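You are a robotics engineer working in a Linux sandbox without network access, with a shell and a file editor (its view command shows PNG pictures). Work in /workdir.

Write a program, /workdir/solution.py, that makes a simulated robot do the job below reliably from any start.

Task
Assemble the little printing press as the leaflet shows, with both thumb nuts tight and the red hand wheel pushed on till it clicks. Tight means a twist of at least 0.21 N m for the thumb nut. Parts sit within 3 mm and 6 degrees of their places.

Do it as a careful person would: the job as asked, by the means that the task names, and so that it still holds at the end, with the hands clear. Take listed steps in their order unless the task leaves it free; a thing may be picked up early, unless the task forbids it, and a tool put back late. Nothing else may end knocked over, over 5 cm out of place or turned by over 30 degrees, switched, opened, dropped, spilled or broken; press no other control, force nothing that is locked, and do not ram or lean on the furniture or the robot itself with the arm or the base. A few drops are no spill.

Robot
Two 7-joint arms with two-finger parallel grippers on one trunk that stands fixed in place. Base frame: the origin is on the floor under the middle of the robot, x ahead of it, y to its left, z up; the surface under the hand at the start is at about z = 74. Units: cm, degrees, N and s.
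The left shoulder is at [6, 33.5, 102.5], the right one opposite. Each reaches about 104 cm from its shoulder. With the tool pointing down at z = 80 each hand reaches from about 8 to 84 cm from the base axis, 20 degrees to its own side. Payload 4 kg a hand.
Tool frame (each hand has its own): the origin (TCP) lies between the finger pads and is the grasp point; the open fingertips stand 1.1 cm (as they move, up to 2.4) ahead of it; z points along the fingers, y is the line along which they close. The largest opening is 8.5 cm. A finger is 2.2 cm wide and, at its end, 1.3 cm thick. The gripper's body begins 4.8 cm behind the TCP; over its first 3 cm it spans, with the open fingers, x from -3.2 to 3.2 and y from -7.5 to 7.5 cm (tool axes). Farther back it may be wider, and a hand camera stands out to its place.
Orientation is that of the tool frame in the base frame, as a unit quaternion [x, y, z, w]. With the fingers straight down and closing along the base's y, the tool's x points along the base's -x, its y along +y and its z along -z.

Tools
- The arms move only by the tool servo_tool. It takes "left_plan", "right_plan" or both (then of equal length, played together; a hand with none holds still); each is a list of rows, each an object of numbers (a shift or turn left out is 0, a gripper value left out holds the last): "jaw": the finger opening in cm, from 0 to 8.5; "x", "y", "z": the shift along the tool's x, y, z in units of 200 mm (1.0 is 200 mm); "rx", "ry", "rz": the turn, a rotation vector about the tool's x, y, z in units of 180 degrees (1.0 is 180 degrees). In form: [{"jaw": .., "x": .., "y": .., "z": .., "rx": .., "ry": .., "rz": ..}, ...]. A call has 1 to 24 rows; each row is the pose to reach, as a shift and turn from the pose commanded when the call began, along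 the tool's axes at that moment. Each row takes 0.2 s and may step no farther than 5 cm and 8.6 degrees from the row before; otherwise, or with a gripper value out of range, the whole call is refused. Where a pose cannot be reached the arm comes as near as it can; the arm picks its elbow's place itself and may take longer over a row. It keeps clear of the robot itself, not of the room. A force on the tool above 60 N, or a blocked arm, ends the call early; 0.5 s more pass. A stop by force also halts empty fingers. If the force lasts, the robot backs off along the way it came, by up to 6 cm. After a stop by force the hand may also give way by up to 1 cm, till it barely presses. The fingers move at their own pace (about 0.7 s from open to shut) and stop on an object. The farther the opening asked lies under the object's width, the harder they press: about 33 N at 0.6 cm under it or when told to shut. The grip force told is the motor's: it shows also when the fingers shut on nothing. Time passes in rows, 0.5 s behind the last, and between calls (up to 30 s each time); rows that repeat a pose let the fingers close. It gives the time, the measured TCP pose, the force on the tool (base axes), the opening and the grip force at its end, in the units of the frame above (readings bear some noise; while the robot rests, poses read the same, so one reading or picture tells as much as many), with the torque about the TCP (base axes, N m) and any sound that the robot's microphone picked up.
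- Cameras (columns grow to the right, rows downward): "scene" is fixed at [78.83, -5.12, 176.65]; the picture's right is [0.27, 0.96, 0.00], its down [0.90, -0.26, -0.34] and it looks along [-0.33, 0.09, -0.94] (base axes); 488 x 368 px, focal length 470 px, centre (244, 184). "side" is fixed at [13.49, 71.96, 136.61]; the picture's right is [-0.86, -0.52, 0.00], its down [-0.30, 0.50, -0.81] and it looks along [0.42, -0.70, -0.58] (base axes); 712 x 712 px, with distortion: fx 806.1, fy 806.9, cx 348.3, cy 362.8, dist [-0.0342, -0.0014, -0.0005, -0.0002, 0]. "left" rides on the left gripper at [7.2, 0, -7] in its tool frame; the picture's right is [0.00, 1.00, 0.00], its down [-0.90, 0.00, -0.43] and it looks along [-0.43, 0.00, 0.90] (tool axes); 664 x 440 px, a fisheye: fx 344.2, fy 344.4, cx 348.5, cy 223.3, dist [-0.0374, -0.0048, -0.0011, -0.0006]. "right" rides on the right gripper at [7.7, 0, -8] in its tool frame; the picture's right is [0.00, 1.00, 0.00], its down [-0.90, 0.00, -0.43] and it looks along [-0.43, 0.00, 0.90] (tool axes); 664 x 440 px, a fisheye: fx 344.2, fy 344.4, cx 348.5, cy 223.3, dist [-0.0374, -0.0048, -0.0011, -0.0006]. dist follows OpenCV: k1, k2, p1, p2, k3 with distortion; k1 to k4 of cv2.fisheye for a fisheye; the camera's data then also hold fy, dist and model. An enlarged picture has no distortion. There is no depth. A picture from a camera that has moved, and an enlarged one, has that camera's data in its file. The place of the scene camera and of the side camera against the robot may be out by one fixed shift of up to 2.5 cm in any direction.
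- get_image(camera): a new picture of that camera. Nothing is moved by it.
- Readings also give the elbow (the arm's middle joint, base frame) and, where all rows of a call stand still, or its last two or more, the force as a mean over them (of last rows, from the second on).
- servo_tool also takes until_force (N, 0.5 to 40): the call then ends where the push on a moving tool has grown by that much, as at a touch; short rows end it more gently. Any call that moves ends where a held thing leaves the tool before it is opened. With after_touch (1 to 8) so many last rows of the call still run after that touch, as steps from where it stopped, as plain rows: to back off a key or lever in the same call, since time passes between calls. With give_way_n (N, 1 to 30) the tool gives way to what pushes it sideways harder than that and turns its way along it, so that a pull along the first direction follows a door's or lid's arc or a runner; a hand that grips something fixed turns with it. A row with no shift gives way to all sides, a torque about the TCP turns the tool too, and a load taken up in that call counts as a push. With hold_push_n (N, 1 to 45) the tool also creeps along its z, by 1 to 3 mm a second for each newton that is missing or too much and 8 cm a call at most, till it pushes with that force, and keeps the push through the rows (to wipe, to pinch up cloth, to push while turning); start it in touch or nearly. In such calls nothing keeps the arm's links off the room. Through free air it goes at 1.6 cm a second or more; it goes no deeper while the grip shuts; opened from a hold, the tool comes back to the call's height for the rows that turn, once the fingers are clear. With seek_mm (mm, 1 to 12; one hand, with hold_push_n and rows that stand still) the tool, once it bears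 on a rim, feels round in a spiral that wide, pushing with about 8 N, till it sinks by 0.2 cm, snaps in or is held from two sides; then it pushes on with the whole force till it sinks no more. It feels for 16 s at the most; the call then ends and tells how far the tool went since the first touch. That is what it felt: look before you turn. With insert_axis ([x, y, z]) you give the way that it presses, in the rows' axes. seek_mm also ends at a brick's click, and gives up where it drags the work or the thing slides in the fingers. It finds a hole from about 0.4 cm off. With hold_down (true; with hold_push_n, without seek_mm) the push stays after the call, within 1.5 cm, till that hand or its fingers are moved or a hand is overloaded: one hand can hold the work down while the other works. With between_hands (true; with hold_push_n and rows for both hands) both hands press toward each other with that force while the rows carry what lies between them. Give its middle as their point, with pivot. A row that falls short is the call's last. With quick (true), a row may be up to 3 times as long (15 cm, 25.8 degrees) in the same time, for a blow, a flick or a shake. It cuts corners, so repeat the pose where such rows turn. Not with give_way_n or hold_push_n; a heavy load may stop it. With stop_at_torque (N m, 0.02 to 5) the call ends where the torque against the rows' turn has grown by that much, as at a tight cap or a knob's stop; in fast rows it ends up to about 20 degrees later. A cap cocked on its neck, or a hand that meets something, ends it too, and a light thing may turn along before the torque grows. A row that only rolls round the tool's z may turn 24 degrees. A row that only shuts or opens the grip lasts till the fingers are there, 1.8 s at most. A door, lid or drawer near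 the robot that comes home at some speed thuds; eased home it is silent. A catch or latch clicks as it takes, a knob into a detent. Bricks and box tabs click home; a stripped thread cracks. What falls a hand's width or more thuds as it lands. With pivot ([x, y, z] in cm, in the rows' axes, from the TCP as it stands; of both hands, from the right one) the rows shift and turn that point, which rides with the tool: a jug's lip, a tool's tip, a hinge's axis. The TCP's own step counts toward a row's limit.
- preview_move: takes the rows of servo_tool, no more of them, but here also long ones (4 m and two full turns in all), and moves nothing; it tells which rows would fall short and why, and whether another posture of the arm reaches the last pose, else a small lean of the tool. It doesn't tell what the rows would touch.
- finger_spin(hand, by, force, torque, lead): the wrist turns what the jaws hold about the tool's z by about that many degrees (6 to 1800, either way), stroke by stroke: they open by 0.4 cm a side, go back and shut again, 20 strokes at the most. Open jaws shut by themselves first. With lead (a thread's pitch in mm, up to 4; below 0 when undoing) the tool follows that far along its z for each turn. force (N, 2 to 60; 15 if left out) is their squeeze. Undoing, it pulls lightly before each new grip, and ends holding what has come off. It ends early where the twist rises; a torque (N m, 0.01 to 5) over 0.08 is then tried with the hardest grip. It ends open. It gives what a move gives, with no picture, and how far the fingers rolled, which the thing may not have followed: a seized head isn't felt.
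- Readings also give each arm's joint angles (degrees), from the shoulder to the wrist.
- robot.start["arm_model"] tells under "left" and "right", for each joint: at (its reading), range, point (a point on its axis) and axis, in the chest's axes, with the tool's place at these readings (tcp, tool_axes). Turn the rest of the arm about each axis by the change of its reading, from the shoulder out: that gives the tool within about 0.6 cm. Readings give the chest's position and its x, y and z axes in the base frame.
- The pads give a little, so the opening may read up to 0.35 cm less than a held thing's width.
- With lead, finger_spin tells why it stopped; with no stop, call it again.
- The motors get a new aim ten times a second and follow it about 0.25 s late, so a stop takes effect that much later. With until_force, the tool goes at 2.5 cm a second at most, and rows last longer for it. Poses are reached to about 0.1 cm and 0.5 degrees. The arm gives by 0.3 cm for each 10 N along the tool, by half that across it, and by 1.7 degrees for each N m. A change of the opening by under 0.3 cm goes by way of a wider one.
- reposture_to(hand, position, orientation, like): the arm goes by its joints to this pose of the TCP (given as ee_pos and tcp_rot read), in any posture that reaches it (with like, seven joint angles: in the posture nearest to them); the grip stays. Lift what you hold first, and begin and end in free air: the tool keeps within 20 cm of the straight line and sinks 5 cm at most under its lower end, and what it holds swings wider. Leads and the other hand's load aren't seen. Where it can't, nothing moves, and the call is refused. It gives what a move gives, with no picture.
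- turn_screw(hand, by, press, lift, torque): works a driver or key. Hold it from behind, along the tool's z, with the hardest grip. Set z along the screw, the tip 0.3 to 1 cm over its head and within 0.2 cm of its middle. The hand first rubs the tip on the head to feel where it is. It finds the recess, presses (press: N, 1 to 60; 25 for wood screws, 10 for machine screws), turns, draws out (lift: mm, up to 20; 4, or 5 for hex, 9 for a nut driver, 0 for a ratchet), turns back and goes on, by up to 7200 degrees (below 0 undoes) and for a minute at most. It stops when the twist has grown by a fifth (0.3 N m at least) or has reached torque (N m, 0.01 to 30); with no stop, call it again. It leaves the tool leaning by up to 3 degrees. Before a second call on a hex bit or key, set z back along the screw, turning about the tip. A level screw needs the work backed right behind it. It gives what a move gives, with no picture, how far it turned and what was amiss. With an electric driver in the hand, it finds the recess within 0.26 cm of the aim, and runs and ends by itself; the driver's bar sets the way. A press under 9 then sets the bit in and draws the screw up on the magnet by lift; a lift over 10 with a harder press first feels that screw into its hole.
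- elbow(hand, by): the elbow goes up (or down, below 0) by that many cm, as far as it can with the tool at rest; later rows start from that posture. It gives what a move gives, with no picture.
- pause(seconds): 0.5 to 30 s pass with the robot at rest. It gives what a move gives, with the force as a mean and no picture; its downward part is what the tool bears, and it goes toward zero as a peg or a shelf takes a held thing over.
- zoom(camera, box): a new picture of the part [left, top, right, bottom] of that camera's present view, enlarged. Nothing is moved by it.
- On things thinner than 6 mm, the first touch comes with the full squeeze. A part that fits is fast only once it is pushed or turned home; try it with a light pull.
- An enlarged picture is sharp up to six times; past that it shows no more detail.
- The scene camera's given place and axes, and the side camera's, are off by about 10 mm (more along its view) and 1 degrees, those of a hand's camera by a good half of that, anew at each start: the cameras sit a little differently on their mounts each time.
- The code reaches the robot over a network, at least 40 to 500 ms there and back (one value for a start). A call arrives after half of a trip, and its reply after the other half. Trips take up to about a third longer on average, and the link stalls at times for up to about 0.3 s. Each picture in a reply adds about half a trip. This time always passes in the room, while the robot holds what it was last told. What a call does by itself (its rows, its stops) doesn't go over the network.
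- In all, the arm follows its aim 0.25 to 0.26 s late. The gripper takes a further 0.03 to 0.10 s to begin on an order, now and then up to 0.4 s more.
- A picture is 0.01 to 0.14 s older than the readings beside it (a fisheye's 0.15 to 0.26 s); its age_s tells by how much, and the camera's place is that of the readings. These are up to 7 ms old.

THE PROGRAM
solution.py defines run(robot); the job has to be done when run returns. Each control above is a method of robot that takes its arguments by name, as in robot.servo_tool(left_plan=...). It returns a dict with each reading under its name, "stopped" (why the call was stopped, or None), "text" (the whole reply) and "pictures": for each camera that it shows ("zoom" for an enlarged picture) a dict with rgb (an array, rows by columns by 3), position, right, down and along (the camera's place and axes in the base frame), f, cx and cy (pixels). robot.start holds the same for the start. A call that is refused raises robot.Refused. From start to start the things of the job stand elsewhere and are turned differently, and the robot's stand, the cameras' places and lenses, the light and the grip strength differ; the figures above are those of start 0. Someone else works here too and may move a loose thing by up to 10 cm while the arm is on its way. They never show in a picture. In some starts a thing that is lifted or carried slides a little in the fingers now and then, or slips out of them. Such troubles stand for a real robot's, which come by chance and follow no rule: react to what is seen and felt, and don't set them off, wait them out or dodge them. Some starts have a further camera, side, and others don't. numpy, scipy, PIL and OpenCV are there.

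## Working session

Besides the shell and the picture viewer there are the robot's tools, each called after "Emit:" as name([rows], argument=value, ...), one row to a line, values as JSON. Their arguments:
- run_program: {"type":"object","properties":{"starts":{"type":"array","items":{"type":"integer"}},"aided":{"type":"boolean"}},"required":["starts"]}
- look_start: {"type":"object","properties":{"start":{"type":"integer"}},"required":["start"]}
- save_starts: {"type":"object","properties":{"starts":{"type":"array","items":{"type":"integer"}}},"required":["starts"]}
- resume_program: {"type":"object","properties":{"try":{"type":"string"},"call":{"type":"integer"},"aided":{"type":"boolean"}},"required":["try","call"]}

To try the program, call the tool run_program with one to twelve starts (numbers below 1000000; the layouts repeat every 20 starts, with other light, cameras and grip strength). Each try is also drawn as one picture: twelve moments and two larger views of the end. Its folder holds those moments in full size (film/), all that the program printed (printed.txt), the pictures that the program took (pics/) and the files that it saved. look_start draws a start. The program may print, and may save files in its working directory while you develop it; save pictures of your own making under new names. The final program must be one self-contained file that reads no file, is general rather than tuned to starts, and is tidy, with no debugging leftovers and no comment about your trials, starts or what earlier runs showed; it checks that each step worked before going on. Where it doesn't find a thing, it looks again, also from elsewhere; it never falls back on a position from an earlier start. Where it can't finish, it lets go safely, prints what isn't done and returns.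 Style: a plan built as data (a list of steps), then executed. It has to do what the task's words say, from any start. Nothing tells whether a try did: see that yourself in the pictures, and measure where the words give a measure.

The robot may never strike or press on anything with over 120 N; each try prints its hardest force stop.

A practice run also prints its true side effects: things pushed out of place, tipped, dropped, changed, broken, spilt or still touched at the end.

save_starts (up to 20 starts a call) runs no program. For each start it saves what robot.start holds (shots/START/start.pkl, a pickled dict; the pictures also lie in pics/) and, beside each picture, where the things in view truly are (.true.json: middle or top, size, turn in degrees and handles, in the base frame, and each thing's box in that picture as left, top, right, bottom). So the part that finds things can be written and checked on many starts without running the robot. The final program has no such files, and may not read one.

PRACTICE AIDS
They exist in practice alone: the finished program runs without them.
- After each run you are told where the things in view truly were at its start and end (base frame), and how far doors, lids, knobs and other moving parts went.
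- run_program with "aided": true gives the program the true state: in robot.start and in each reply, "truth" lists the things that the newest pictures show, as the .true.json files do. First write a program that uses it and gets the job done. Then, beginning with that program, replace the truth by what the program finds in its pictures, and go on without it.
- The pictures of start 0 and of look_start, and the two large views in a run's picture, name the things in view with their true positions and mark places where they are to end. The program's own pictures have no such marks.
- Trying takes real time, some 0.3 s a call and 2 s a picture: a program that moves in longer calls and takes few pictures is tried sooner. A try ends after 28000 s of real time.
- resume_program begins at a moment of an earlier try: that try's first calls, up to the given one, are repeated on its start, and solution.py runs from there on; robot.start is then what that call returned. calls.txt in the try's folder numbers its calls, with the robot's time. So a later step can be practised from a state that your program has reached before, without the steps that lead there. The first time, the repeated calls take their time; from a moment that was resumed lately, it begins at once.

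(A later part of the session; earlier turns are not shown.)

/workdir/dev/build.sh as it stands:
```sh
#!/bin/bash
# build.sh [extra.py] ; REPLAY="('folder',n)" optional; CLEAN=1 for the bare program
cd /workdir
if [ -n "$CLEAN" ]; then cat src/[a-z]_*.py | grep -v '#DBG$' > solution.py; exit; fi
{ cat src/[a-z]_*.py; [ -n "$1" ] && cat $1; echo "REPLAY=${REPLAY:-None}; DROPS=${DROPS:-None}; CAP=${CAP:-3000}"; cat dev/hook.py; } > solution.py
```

```bash
cd /workdir && cat dev/hook.py; sed -n 1,60p runs/029_start397/notes.txt | cut -c1-220
```

```text
# ---- development harness
import pickle as _pk, traceback as _tb, time as _tm, glob as _gl, json as _js
def _entries(fn):
    with open(fn, 'rb') as f:
        while True:
            try: yield _pk.load(f)
            except EOFError: return
class _Log:
    def __init__(s, robot, replay=None):
        s.r, s.Refused, s.start, s.log, s.n, s.count, s.f = robot, robot.Refused, robot.start, [], 0, 0, open('log.pkl', 'wb')
        if replay:
            s.replay, s.count = _entries(replay[0] + '/log.pkl'), replay[1]
            s.start = next(s.replay)
        _pk.dump(s.start, s.f)
    def __getattr__(s, name):
        def call(**kw):
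            s.n += 1
            if s.n <= s.count:
                n0, k0, packed = next(s.replay)
                assert n0 == name, (s.n, n0, name)
                r = dict(packed, pictures={c: dict(p, rgb=cv2.imdecode(p['rgb'], 1)) for c, p in packed['pictures'].items()})
            else:
                try: r = getattr(s.r, name)(**kw)
                except s.Refused:
                    s.n -= 1
                    raise
                if r.get('t', 0) > CAP: raise TimeoutError('time cap')
                packed = dict(r, pictures={c: dict(p, rgb=cv2.imencode('.png', p['rgb'])[1]) for c, p in r['pictures'].items()})
            _pk.dump((name, kw, packed), s.f); s.f.flush()
            s.log.append((name, None, {k: r[k] for k in ('t', 'truth') if k in r}))
            return r
        return call
_nf = open('notes.txt', 'w')
def _fm(a):
    if isinstance(a, np.ndarray): return '[' + ' '.join(_fm(float(x)) for x in a.ravel()) + ']'
    if isinstance(a, (float, np.floating)): return f'{a:.2f}'.rstrip('0').rstrip('.')
    if isinstance(a, (list, tuple)): return '[' + ' '.join(map(_fm, a)) + ']'
    return str(a)
def note(*a):
    t = next((r['t'] for _, _, r in LOG.log[::-1] if 't' in r), 0)
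    _nf.write(f'#{LOG.n} {t:.0f}s ' + ' '.join(map(_fm, a)) + '\n'); _nf.flush()
def _verdict(robot):
    th = robot.get_image(camera='scene').get('truth')
    if not th: return
    F = next(t for r in [{'truth': th}] + [r for _, _, r in LOG.log[::-1]] for t in r.get('truth') or [] if 'frame' in t['name'])
    T = shift(*F['centre'][:2], 74.6) @ turn('z', (F['yaw'] + 180) % 180 - 90)
    want = {'steel': [(0, 0, 2.7)], 'bed': [(0, 0, 4.7)], 'fern': [(0, -5.61, 5.5)], 'rubber': [(-1.2, 0, 7.6)], 'bearing': [(4.2, 0, 9), (-4.2, 0, 9)],
            'plate': [(0, 0, 10.35)], 'nut': [(4.2, 2, 11.7), (-4.2, -2, 11.7)], 'wheel': [(-7.2, 0, 7.6)]}
    out = []
    for t in th:
        for k, ps in want.items():
            if k in t['name']:
                e = norm(apply(inv(T), t['centre']) - ps, axis=1).min()
                out.append(f"{k} {e:.2f}/{t['yaw'] - F['yaw']:.0f}/{t['tilt']}")
    note('VERDICT', F['centre'], F['yaw'], '; '.join(out))
def _truth(name):
    for _, _, r in LOG.log[::-1][:3]:
        for t in r.get('truth') or []:
            if name in t['name']: note('   truth', t['name'], t['centre'], t['yaw'], t['tilt'])
        if r.get('truth'): return
if DROPS:
    _bring, _travel, _state = Assembler.bring, Arm.travel, dict(armed=False, done=set())
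    def _b(self, step):
        rng = _state.setdefault('rng', np.random.default_rng(int(LOG.start['pictures']['scene']['rgb'].sum())))
        if step.words not in _state['done']:
            _state['done'].add(step.words)
            _state['armed'] = rng.random() < DROPS.get(step.part.name, 0)
        _state['name'] = step.part.name
        try: return _bring(self, step)
        finally: _state['armed'] = False
    def _t(self, legs, *a, **k):
        if not _state['armed'] or len(legs) < 2: return _travel(self, legs, *a, **k)
        _state['armed'] = False
        poses, rng = legs[0] + legs[1], _state['rng']
        n = len(poses) if rng.random() < 0.25 else int(rng.integers(len(legs[0]), len(poses) + 1))
        self.play(legs[0])
        if n > len(legs[0]): self.play(poses[len(legs[0]):n])
        self.play(route(self.pose, self.pose @ turn('y', rng.normal() * 10) @ turn('x', rng.normal() * 10)))
        self.set_jaw(8.5); self.set_jaw(0)
        LOG.get_image(camera='scene'); note('INJECTED', self.pose[:3, 3]); _truth(_state['name'].split()[0])
        raise Setback('injected drop')
    Assembler.bring, Arm.travel = _b, _t
_run = run
def run(robot):
    global LOG
    LOG = _Log(robot, REPLAY)
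    t0 = _tm.time()
    try: _run(LOG)
    except Exception: print(_tb.format_exc())
    finally:
        try: _verdict(robot)
        except Exception: note('no verdict')
        print('calls', LOG.n, 'real', round(_tm.time() - t0), 'cpu', round(_tm.process_time()))
        print('peak MB', __import__('resource').getrusage(0).ru_maxrss // 1024)
#2 9s parked left [34.02 48.01 112.03] [-7.9 0 20.6 92.8 0.2 87.2 28.4]
#4 17s parked right [34.03 -48.02 112] [-20.8 0.4 7.5 92.5 0.1 87.2 28.4]
#7 21s outlook left [48.09 35.34 108.23] [13.9 15.3 11.1 83.3 9.6 82.4 -94.7]
#10 26s outlook left [48.03 7.15 108.18] [40.1 30.9 4.8 59.5 7.7 97 -125.5]
#12 36s parked left [34.01 47.97 111.94] [-18.2 0.3 10.3 92.7 0 87.1 28.2]
#15 40s outlook right [48.01 -35.3 108.12] [4.5 15.3 -1.5 83.4 12.7 82.6 -97.9]
#19 45s outlook right [47.85 -7.16 108.13] [33.5 31 -8.2 59.7 13.7 97.4 -130.1]
#19 45s frame [44.8 -5.2 74.6] -3 leaflet [66.52 -5.85 74.3] -1
#23 52s calibration right -90 52 [44.71 -4.94 75.07] 0.86 [-26.2 27.7 -33.3 110.8 -26.2 46.7 -75.5]
#26 55s calibration right -90 2 [44.72 -4.57 74.97] 0.9 [46 38.4 0 68.5 10.9 85 -138.5]
#29 60s calibration right -180 25 [45.02 -5.42 75.08] 0.82 [17.8 37.4 -26.1 71.8 11.7 79.3 -42.3]
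#32 65s calibration right -270 25 [45.64 -5.15 75.02] 0.85 [17.9 40 -44.9 75.6 31 81.5 26.5]
#32 65s calibrated right [45.19 -4.94 74.56] [0.06 -0.01 0.01] [-0.23 -0.33 0.34] [0.77 0.87 0.77 0.79]
#34 72s parked right [34.01 -48.02 112.01] [-31 0.7 -2.4 92.2 -0.2 87.2 28.5]
#37 78s calibration left -90 52 [45.71 -6.41 74.64] 0.82 [11.5 24.7 -1.1 109.5 -45.9 48 -70]
#40 82s calibration left -90 2 [45.67 -5.89 73.68] 0.79 [60.8 55.6 29.5 36.5 -12 102.8 -132.3]
#43 87s calibration left -180 25 [43.96 -5.46 74.06] 0.79 [41.6 45.2 4.6 53.3 -7 86.9 -37.5]
#46 92s calibration left -270 25 [44.65 -3.74 74.05] 0.81 [44.4 43.2 -12.8 58.1 12.5 84.9 34.1]
#46 92s calibrated left [45.19 -4.95 74.61] [0.08 0.02 -0.4] [0.06 -0.5 -1.09] [0.69 0.67 0.73 0.7]
#46 92s board [0.02 -0.04 -0] 0.04
#48 101s parked left [33.96 48 112.01] [-18.4 0.3 10.2 92.6 0 87.3 28.5]
#50 102s STEP lay the steel roller in the lower slots
#61 113s examined steel roller [42.31 11.81 75.91] [43.15 11.98 76.58] -0.35 0 0.74 left [35.3 24.4 -6.5 107.6 8.6 44.5 -47]
#61 113s grasps 24 [2.5 2.5 3 3 9.5 9.5 9.5 9.5]
#61 113s grasp left [43.15 11.98 78.16] -0.35 0 2.8 4.2 True 2.5
#66 125s again [0.01 0.01 0.03] 0.7
#69 130s shut [-0.01 0.05 0.01] 2.72 [0.6 -1.4 -1]
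#72 133s in hand [-0.03 0.02 1.55] moved [-0.05 0.02 -0.02] [0.01 -0.8 0.15] 0.75 2.72
#77 142s in hand [-0.02 0.02 1.52] moved [0 0 -0.03] [0 -0.06 0.01] 0.81 2.72
#78 142s refit [-0.01 -0.03 0] 0.08 0.76
#81 146s entry [-0.01 -0.03 0.01] 0.22 [18.4 52 -51.6 78.3 41.2 69.5 106.3]
#85 161s fed 4 0.03 [0.02 -0.03 0.03] [0.9 0.3 -1.4] None
#89 164s centred [-0.04 0.05 0.04] [0.2 -0.3 -2.8]
#100 173s refit [-0.01 0.02 0] -0.31 0.61
#100 173s confirm steel roller [-0.07 0.02 0] 0.2 0.66
#100 173s STEP lay the bed on the steel roller
#102 186s parked left [33.95 47.96 111.96] [-22.2 0.3 6.4 92.7 -0.1 87.1 28.6]
#113 198s examined press bed [57.31 28.31 75.91] [57.55 28.22 75.1] 164.34 0 0.73 left [1.2 33.6 -6.1 83.4 3.5 63.5 -7.6]
#113 198s grasps 39 [1 1 2.5 2.5 5 5 7 7]
#113 198s grasp left [55.98 22.63 77.03] 74.34 0 5.6 7 True 1
#119 208s again [0 0.01 0] 0.26
#122 214s shut [-0.03 0.02 -0.09] 5.62 [-0.8 -0.9 3.4]
#125 217s in hand [-5.81 -0.03 2.01] moved [-0.04 -0.01 -0.02] [-0.19 0.05 0.36] 0.75 5.62
#131 232s in hand [-5.82 -0.04 2.28] moved [-0 -0.01 0.26] [-0.42 2.39 0.09] 0.84 5.62
#132 232s refit [0 -0.07 0] 0.33 0.74
#140 240s entry [0.04 0.01 -0.01] 0.13 [49.1 41 18.1 93.6 -19.2 47.4 -112.5]
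#141 243s fed 4 -0.03 [0.03 -0.03 -0.03] [-0.4 0.4 -0.7] None
#145 246s centred [0.05 0.03 0.05] [-0.9 0.4 0.5]
#156 256s refit [0.03 0.02 -0] -0.03 0.72
#156 256s confirm press bed [0.09 0.05 0.01] 1 0.67
#156 256s STEP set the fern block in the bed
#158 272s parked left [33.97 48 112] [-19.1 0.4 9.6 92.5 -0.2 87.4 28.5]
#168 281s examined fern block [42.61 26.51 75.91] [42.6 25.97 75.32] -22.55 0 0.72 left [-3.4 16 -17.7 127.7 4.3 33 27.9]
#168 281s grasps 44 [0 0 1 1 2.84 2.84 3.84 3.84]
#168 281s grasp left [42.6 25.97 77.67] -112.55 0 3.6 5 True 0
#175 293s again [-0.01 0.01 -0.04] 0.89
#178 298s shut [0.01 0 -0.05] 3.6 [0.5 0.9 -0.2]
#181 301s in hand [-0.06 0.02 2.41] moved [-0.04 0.02 0] [-0.32 0.38 0.6] 0.9 3.6
#186 308s in hand [-0.07 0.05 2.41] moved [-0.01 0.03 0] [-0.62 -0.28 -0.75] 0.82 3.6
#187 308s refit [0.05 0.04 0] -0.01 0.81
```

```bash
cd /workdir && for s in 316 229 368 397 320 385 351 393 394; do echo == $s; grep -E 'confirm (press bed|fern)|straight|STEP see|VERDICT' runs/029_start$s/notes.txt | cut -c1-200; done
```

```text
== 316
#148 315s confirm press bed [-0.07 0.03 -0.01] 0.55 0.77
#200 400s confirm fern block [0 0.03 0] 0.41 0.59
#565 1445s STEP see that the bed has stayed in its place
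#577 1467s confirm press bed [-0.08 0.12 0.01] 0.47 0.69
#577 1467s STEP see that the fern block has stayed in the bed
#589 1493s confirm fern block [-0.01 -0.06 -0.02] 0.6 0.69
== 229
#173 305s confirm press bed [-0.02 0.05 -0] 0.53 0.71
#225 386s confirm fern block [0.04 0.03 -0] 1.09 0.55
#736 1668s STEP see that the bed has stayed in its place
#750 1695s confirm press bed [0 0.16 0] 0.59 0.64
#750 1695s STEP see that the fern block has stayed in the bed
#763 1724s confirm fern block [-0.05 -0.1 0] 1.39 0.71
== 368
#151 248s confirm press bed [-0 0.08 -0.02] 0.43 0.86
#195 318s confirm press bed [-0.01 0.06 0.02] 2.88 0.66
#241 384s confirm fern block [-0.04 0.08 0] 2.14 0.79
#774 1695s STEP see that the bed has stayed in its place
#786 1719s confirm press bed [0 0.13 -0.01] 0.55 0.83
#786 1719s STEP see that the fern block has stayed in the bed
#799 1742s confirm fern block [-0.05 -0.03 -0.01] 0.2 0.83
== 397
#156 256s confirm press bed [0.09 0.05 0.01] 1 0.67
#209 330s confirm fern block [-0 0.12 0.01] 1.42 0.7
#676 1358s STEP see that the bed has stayed in its place
#689 1381s confirm press bed [0.06 0.08 -0.01] 0.69 0.64
#689 1381s STEP see that the fern block has stayed in the bed
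#701 1407s confirm fern block [-0 0.02 0] 0.94 0.82
== 320
#150 231s confirm press bed [-0.06 0.06 -0.03] 1.08 0.85
#194 296s confirm fern block [-0.05 0.04 0] 0.92 0.67
#584 1227s STEP see that the bed has stayed in its place
#596 1247s confirm press bed [-0.09 0.06 -0.01] 0.12 0.85
#596 1247s STEP see that the fern block has stayed in the bed
#608 1266s confirm fern block [-0.09 -0.01 -0.01] 0.9 0.7
== 385
#159 305s confirm press bed [-0.06 -0.04 0.01] 0.23 0.7
#209 394s confirm fern block [-0.08 -0.03 -0.01] 1.29 0.69
#625 1489s STEP see that the bed has stayed in its place
#638 1518s confirm press bed [-0.08 -0.04 0] 0.3 0.72
#638 1518s STEP see that the fern block has stayed in the bed
#652 1550s confirm fern block [-0.07 -0.06 -0.01] 0.63 0.71
== 351
#152 268s confirm press bed [-0.02 -0.02 0.01] 1.58 0.69
#195 338s confirm fern block [-0.07 0.04 0.24] 4.2 0.69
#598 1394s STEP see that the bed has stayed in its place
#610 1418s confirm press bed [-0 0.1 -0.01] 0.38 0.78
#610 1418s STEP see that the fern block has stayed in the bed
#622 1445s confirm fern block [0.02 -0.1 -0.01] 0.82 0.76
== 393
#152 246s confirm press bed [-0.05 0.04 0] 0.09 0.77
#199 323s confirm fern block [0.01 0.06 0.01] 1.29 0.65
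#657 1439s STEP see that the bed has stayed in its place
#669 1460s confirm press bed [-0.01 0.08 0.01] 0.15 0.83
#669 1460s STEP see that the fern block has stayed in the bed
#682 1482s confirm fern block [-0 -0.01 -0.03] 0.66 0.8
== 394
#163 304s confirm press bed [-0.03 -0.02 0] 0.25 0.77
#214 386s confirm fern block [-0.08 0.05 -0] 0.48 0.71
#625 1439s STEP see that the bed has stayed in its place
#637 1470s confirm press bed [-0.02 0.06 0.03] 0.38 0.73
#637 1470s STEP see that the fern block has stayed in the bed
#651 1500s confirm fern block [-0.07 -0.1 -0.01] 0.39 0.77
```

```bash
cd /workdir && for s in 229 351 394 397 336; do echo == $s; grep -B6 -A1 -E 'SETBACK' runs/029_start$s/notes.txt | grep -v -E 'parked|grasps' | cut -c1-190; done
```

```text
== 229
#347 588s examined bearing [65.91 32.29 75.94] [66.16 31.86 75.01] 27.75 33.74 0.86 left [2.6 46 4.9 65.3 -3.9 69.3 2.2]
#347 588s grasp left [66.83 33.01 77.32] 60 30 2.95 4.35 False 52.65
#353 625s again [-0 0 0] 0.46
#356 631s shut [-0.03 -0.13 0.03] 0 [-1.1 -0.3 0.3]
#358 634s SETBACK the fingers did not close on the bearing [[67.82 34.75 80.75]]
#368 645s examined bearing [66.16 31.86 75.01] [66.41 29.79 75.02] 53.39 9.37 0.86 left [-23.8 56 -20.4 55.6 -0.9 69.1 87.8]
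#368 645s grasp left [66.23 30.45 77.59] -75 15 2.99 4.39 False 50.24
#374 661s again [0 -0 -0.01] 0.33
#377 667s shut [-0.05 -0.03 -0.01] 0 [-0.2 -0.4 -0.3]
#379 670s SETBACK the fingers did not close on the bearing [[65.88 31.51 81.35]]
#392 684s examined bearing [66.41 29.79 75.02] [68.42 28.46 74.86] -168.59 0 0.4 left [6.9 50.3 25.3 63.7 -30.9 70.7 -84.5]
--
#417 770s grasp left [69.59 31.12 76.32] 101.71 60 2.1 3.5 False 39.8
#422 807s again [0 0 -0] 0.5
#425 813s shut [-0.14 0.05 -0.12] 2.09 [-0.7 -0.2 0.2]
#428 816s in hand [0 -0 2.86] moved [-0.14 -0 -0.02] [0.08 -0.57 -0.29] 0.75 2.09
#433 837s laid [59.02 29.08 75.45] 0.61 [-0.06 0.09 0.01] 60.01
#435 840s SETBACK the bearing was laid down to be taken anew [[58.01 34.09 78.38]]
#445 851s examined bearing [59.02 29.08 75.45] [59.02 29.01 75.47] 12.36 0 0.81 left [-16 41.9 -35.5 83.8 26.3 62.6 53.4]
== 351
#290 500s STEP slide the near bearing in
#302 522s examined bearing [51.33 39.3 75.88] [51.31 39.36 75.36] 87.03 0 0.79 left [1 29.1 12.9 100.2 -7.1 51.9 14.8]
#302 522s grasp left [51.31 39.36 77.94] -2.97 0 2.1 3.5 True 1
#307 534s again [0 0 0] 0.06
#308 534s SETBACK the bearing has moved [[51.25 39.36 82]]
== 394
#308 554s STEP slide the near bearing in
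#320 580s examined bearing [55.99 -25.18 75.95] [56.41 -25.35 75.38] -14.69 0 0.79 right [4.6 34.6 -7.4 92.3 5.1 53.5 -13.8]
#320 580s grasp right [56.41 -25.35 77.96] -104.69 0 2.1 3.5 True 2.5
#327 592s again [-0 -0 0] 0.05
#328 592s SETBACK the bearing has moved [[56.37 -25.33 81.95]]
== 397
#318 487s STEP slide the near bearing in
#330 509s examined bearing [33.61 -28.69 75.91] [33.93 -28.82 75.3] 159.75 0 0.77 right [25 8.4 3.3 135.4 6.1 38.2 -116.7]
#330 509s grasp right [33.93 -28.82 78.06] 69.75 0 2.1 2.7 True 15.8
#335 517s again [-0 0.01 0.04] 0.75
#338 521s SETBACK the right arm was stopped: stopped in row 6 (right hand): the force on the tool changed by as much as was asked; the commanded pose now lies on the row's line, as far along
#348 530s examined bearing [33.93 -28.82 75.3] [33.9 -28.81 75.33] -20.22 0 0.75 right [41.4 32 15 105.5 4.3 56.7 -140.8]
#348 530s grasp right [34.38 -27.51 77.72] 69.78 30 2.1 2.7 True 23.3
#353 537s again [0 0 -0] 0.73
#356 541s SETBACK the right arm was stopped: stopped in row 6 (right hand): the force on the tool changed by as much as was asked; the commanded pose now lies on the row's line, as far along
#366 550s examined bearing [33.9 -28.81 75.33] [33.89 -28.82 75.34] 159.69 0 0.75 right [43 31.9 16.8 106 3.6 55.9 -140]
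--
#366 550s grasp right [33.89 -28.82 77.35] 159.69 0 2 3.4 False 25
#373 565s again [0 0.01 0.01] 0.8
#376 570s shut [0.01 -0.03 0.03] 1.98 [0.3 1.4 0.1]
#379 573s in hand [-0.01 0.02 1.97] moved [0 0.02 -0.01] [0.63 1.14 0.26] 0.86 1.98
#383 585s laid [43.24 -36.98 75.37] 0.21 [-0 0.01 -0.03] 1.02
#385 588s SETBACK the bearing was laid down to be taken anew [[43.26 -36.98 80.36]]
#395 597s examined bearing [43.24 -36.98 75.37] [43.21 -36.94 75.25] 159.28 0 0.77 right [11.4 14.1 7.1 133.3 18.2 29.9 -86]
== 336
chest axes: [[1.0, 0.0, 0.0], [0.0, 1.0, 0.0], [0.0, 0.0, 1.0]]
stopped in row 3 (left hand): it sank and bears again, or is held from two sides; the commanded pose is now the measured one
#190 342s fed 10 -0.09 [0 -0 -0.09] [0.2 0.2 0.3] None
#194 346s centred [0.05 -0.06 0.07] [3.6 -0.6 0.2]
#205 356s refit [-0.01 0.01 0] -0.01 0.76
#205 356s confirm fern block [-0.18 0.35 -0] 1.02 0.82
#205 356s SETBACK the fern block does not sit in its place [[49.48 -0.88 90.72]]
#215 370s frame found 1.5 [-0 -0.03 0] -0.1 0.78
```

```bash
cd /workdir && ls runs/029_start397 && for d in runs/0{17,20,21,29}_start*; do [ -f $d/notes.txt ] && echo "$(basename $d) $(sed -n '/STEP see that the bed/,$p' $d/notes.txt | grep -E 'confirm|straight' | sed -E 's/^#[0-9]+ [0-9]+s //; s/confirm //; s/press //; s/ block//' | tr '\n' ';' | cut -c1-220)"; done
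```

```text
calls.txt
film
film.png
log.pkl
notes.txt
pics
printed.txt
solution.py
017_start200 
017_start201 
017_start202 
017_start203 
017_start204 
017_start205 
017_start206 
017_start207 
017_start208 
017_start209 
017_start210 
017_start211 
020_start212 bed [-0.05 0.02 -0] 0.41 0.82;fern [0 -0.02 -0.02] 1.1 0.83;
020_start213 bed [0.04 -0.03 -0.01] 0.11 0.79;fern [0.06 -0.02 -0.02] 0.55 0.79;
020_start214 bed [-0.01 0.13 0.01] 0.29 0.82;fern [0.04 -0.05 -0.03] 0.54 0.8;
020_start215 bed [0.01 0.15 -0.01] 0.42 0.78;fern [-0.02 -0.04 -0.03] 1.1 0.82;
020_start216 bed [-0.1 -0.15 -0.01] 0.3 0.78;fern [-0.04 0.04 -0.02] 0.89 0.74;
020_start217 bed [-0.03 0.09 -0] 0.45 0.74;fern [-0.06 -0.02 0] 0.96 0.72;
020_start218 
020_start219 bed [0.05 0.08 -0] 0.28 0.82;fern [-0 -0.08 -0.02] 1.37 0.77;
020_start220 bed [-0.05 -0.01 -0.02] 0.88 0.7;fern [-0.08 -0.08 -0] 1.3 0.72;
020_start221 
020_start222 bed [0.06 -0.02 -0] 0.28 0.76;fern [-0.05 -0.07 -0.02] 1.38 0.79;
020_start223 bed [0.03 0.12 -0.03] 0.34 0.76;fern [-0.04 -0.08 -0] 1.28 0.72;
021_start224 bed [-0.05 0.03 -0.01] 0.38 0.73;fern [-0.01 -0.06 -0.03] 0.23 0.8;
021_start225 bed [-0.09 -0.06 -0.02] 0.36 0.77;fern [-0.07 -0.04 -0] 0.7 0.69;
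021_start226 bed [0 -0.03 -0.02] 0.49 0.79;fern [-0.04 -0.05 -0.01] 1.03 0.66;
021_start227 bed [-0.02 0.09 0] 0.21 0.77;fern [-0.02 -0.04 -0.01] 1.05 0.81;
021_start228 bed [-0.03 0.04 -0.03] 0.67 0.81;fern [-0.01 -0.03 -0.02] 0.49 0.78;
021_start229 bed [0.04 -0.06 -0] 0.53 0.58;fern [-0.05 -0.01 -0.01] 1.46 0.65;
021_start230 bed [-0.01 0 -0] 0.37 0.74;fern [-0.04 -0.08 -0.01] 1.49 0.72;
021_start231 bed [0.06 0.09 -0.01] 0.36 0.72;fern [0.08 -0.02 -0.01] 0.79 0.75;
021_start232 bed [0 0.06 -0.02] 0.39 0.8;fern [-0.01 -0.03 -0.01] 1.59 0.72;
021_start236 bed [-0.05 0.01 -0.03] 0.34 0.78;fern [0.02 -0.04 -0.02] 0.42 0.81;
021_start238 bed [-0.03 0 0.01] 0.34 0.83;fern [-0.06 0.07 -0.01] 0.53 0.62;
021_start241 bed [0.03 -0 -0.01] 0.39 0.76;fern [0.02 -0.04 -0.02] 0.8 0.74;
029_start229 bed [0 0.16 0] 0.59 0.64;fern [-0.05 -0.1 0] 1.39 0.71;
029_start316 bed [-0.08 0.12 0.01] 0.47 0.69;fern [-0.01 -0.06 -0.02] 0.6 0.69;
029_start320 bed [-0.09 0.06 -0.01] 0.12 0.85;fern [-0.09 -0.01 -0.01] 0.9 0.7;
029_start336 bed [0.02 0 -0.02] 0.13 0.83;fern [-0.1 -0.02 -0] 0.85 0.7;
029_start346 bed [-0.01 -0.01 0.02] 0.08 0.84;fern [-0.01 0.01 -0.01] 1.43 0.74;
029_start351 bed [-0 0.1 -0.01] 0.38 0.78;fern [0.02 -0.1 -0.01] 0.82 0.76;
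029_start368 bed [0 0.13 -0.01] 0.55 0.83;fern [-0.05 -0.03 -0.01] 0.2 0.83;
029_start385 bed [-0.08 -0.04 0] 0.3 0.72;fern [-0.07 -0.06 -0.01] 0.63 0.71;
029_start393 bed [-0.01 0.08 0.01] 0.15 0.83;fern [-0 -0.01 -0.03] 0.66 0.8;
029_start394 bed [-0.02 0.06 0.03] 0.38 0.73;fern [-0.07 -0.1 -0.01] 0.39 0.77;
029_start397 bed [0.06 0.08 -0.01] 0.69 0.64;fern [-0 0.02 0] 0.94 0.82;
029_start398 bed [-0.09 -0.02 0.01] 0.51 0.74;fern [-0.03 -0.01 -0] 1.56 0.71;
```

```bash
cd /workdir && for s in 351 394; do echo == $s; grep -A4 -E 'SETBACK' runs/029_start$s/notes.txt | grep -v -E 'grasps' | cut -c1-190; done; grep -n -A3 'SETBACK the bearing has moved' runs/023_start240/notes.txt | cut -c1-190
```

```text
== 351
#308 534s SETBACK the bearing has moved [[51.25 39.36 82]]
#311 549s parked left [33.98 47.97 111.95] [-13.9 0 14.4 93.1 0.2 86.9 28.4]
#313 551s   change [46.53 3.6 83.27] 14
#313 551s   change [50.73 39.3 75.38] 397
#313 551s   change [43.53 39.6 75.38] 425
== 394
#328 592s SETBACK the bearing has moved [[56.37 -25.33 81.95]]
#331 601s parked right [33.98 -47.97 112.03] [-31.6 0.4 -3.2 92.5 0 86.9 28.4]
#333 602s   change [52.99 0.32 84.41] 9
#333 602s   change [47.29 -5.68 76.16] 8
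#333 602s   change [55.99 -25.48 75.45] 321
```

```bash
cd /workdir && CLEAN=1 dev/build.sh && python3 dev/lint.py && cp solution.py dev/solution_clean_030.py && grep -n -i -E 'note\(|DBG|truth|open\(|pickle|start [0-9]' solution.py
```

```text
no docstring: pose(4) camera_pose(3) sample(4) rod(3) shown(3) cost(5)
1973 lines
```

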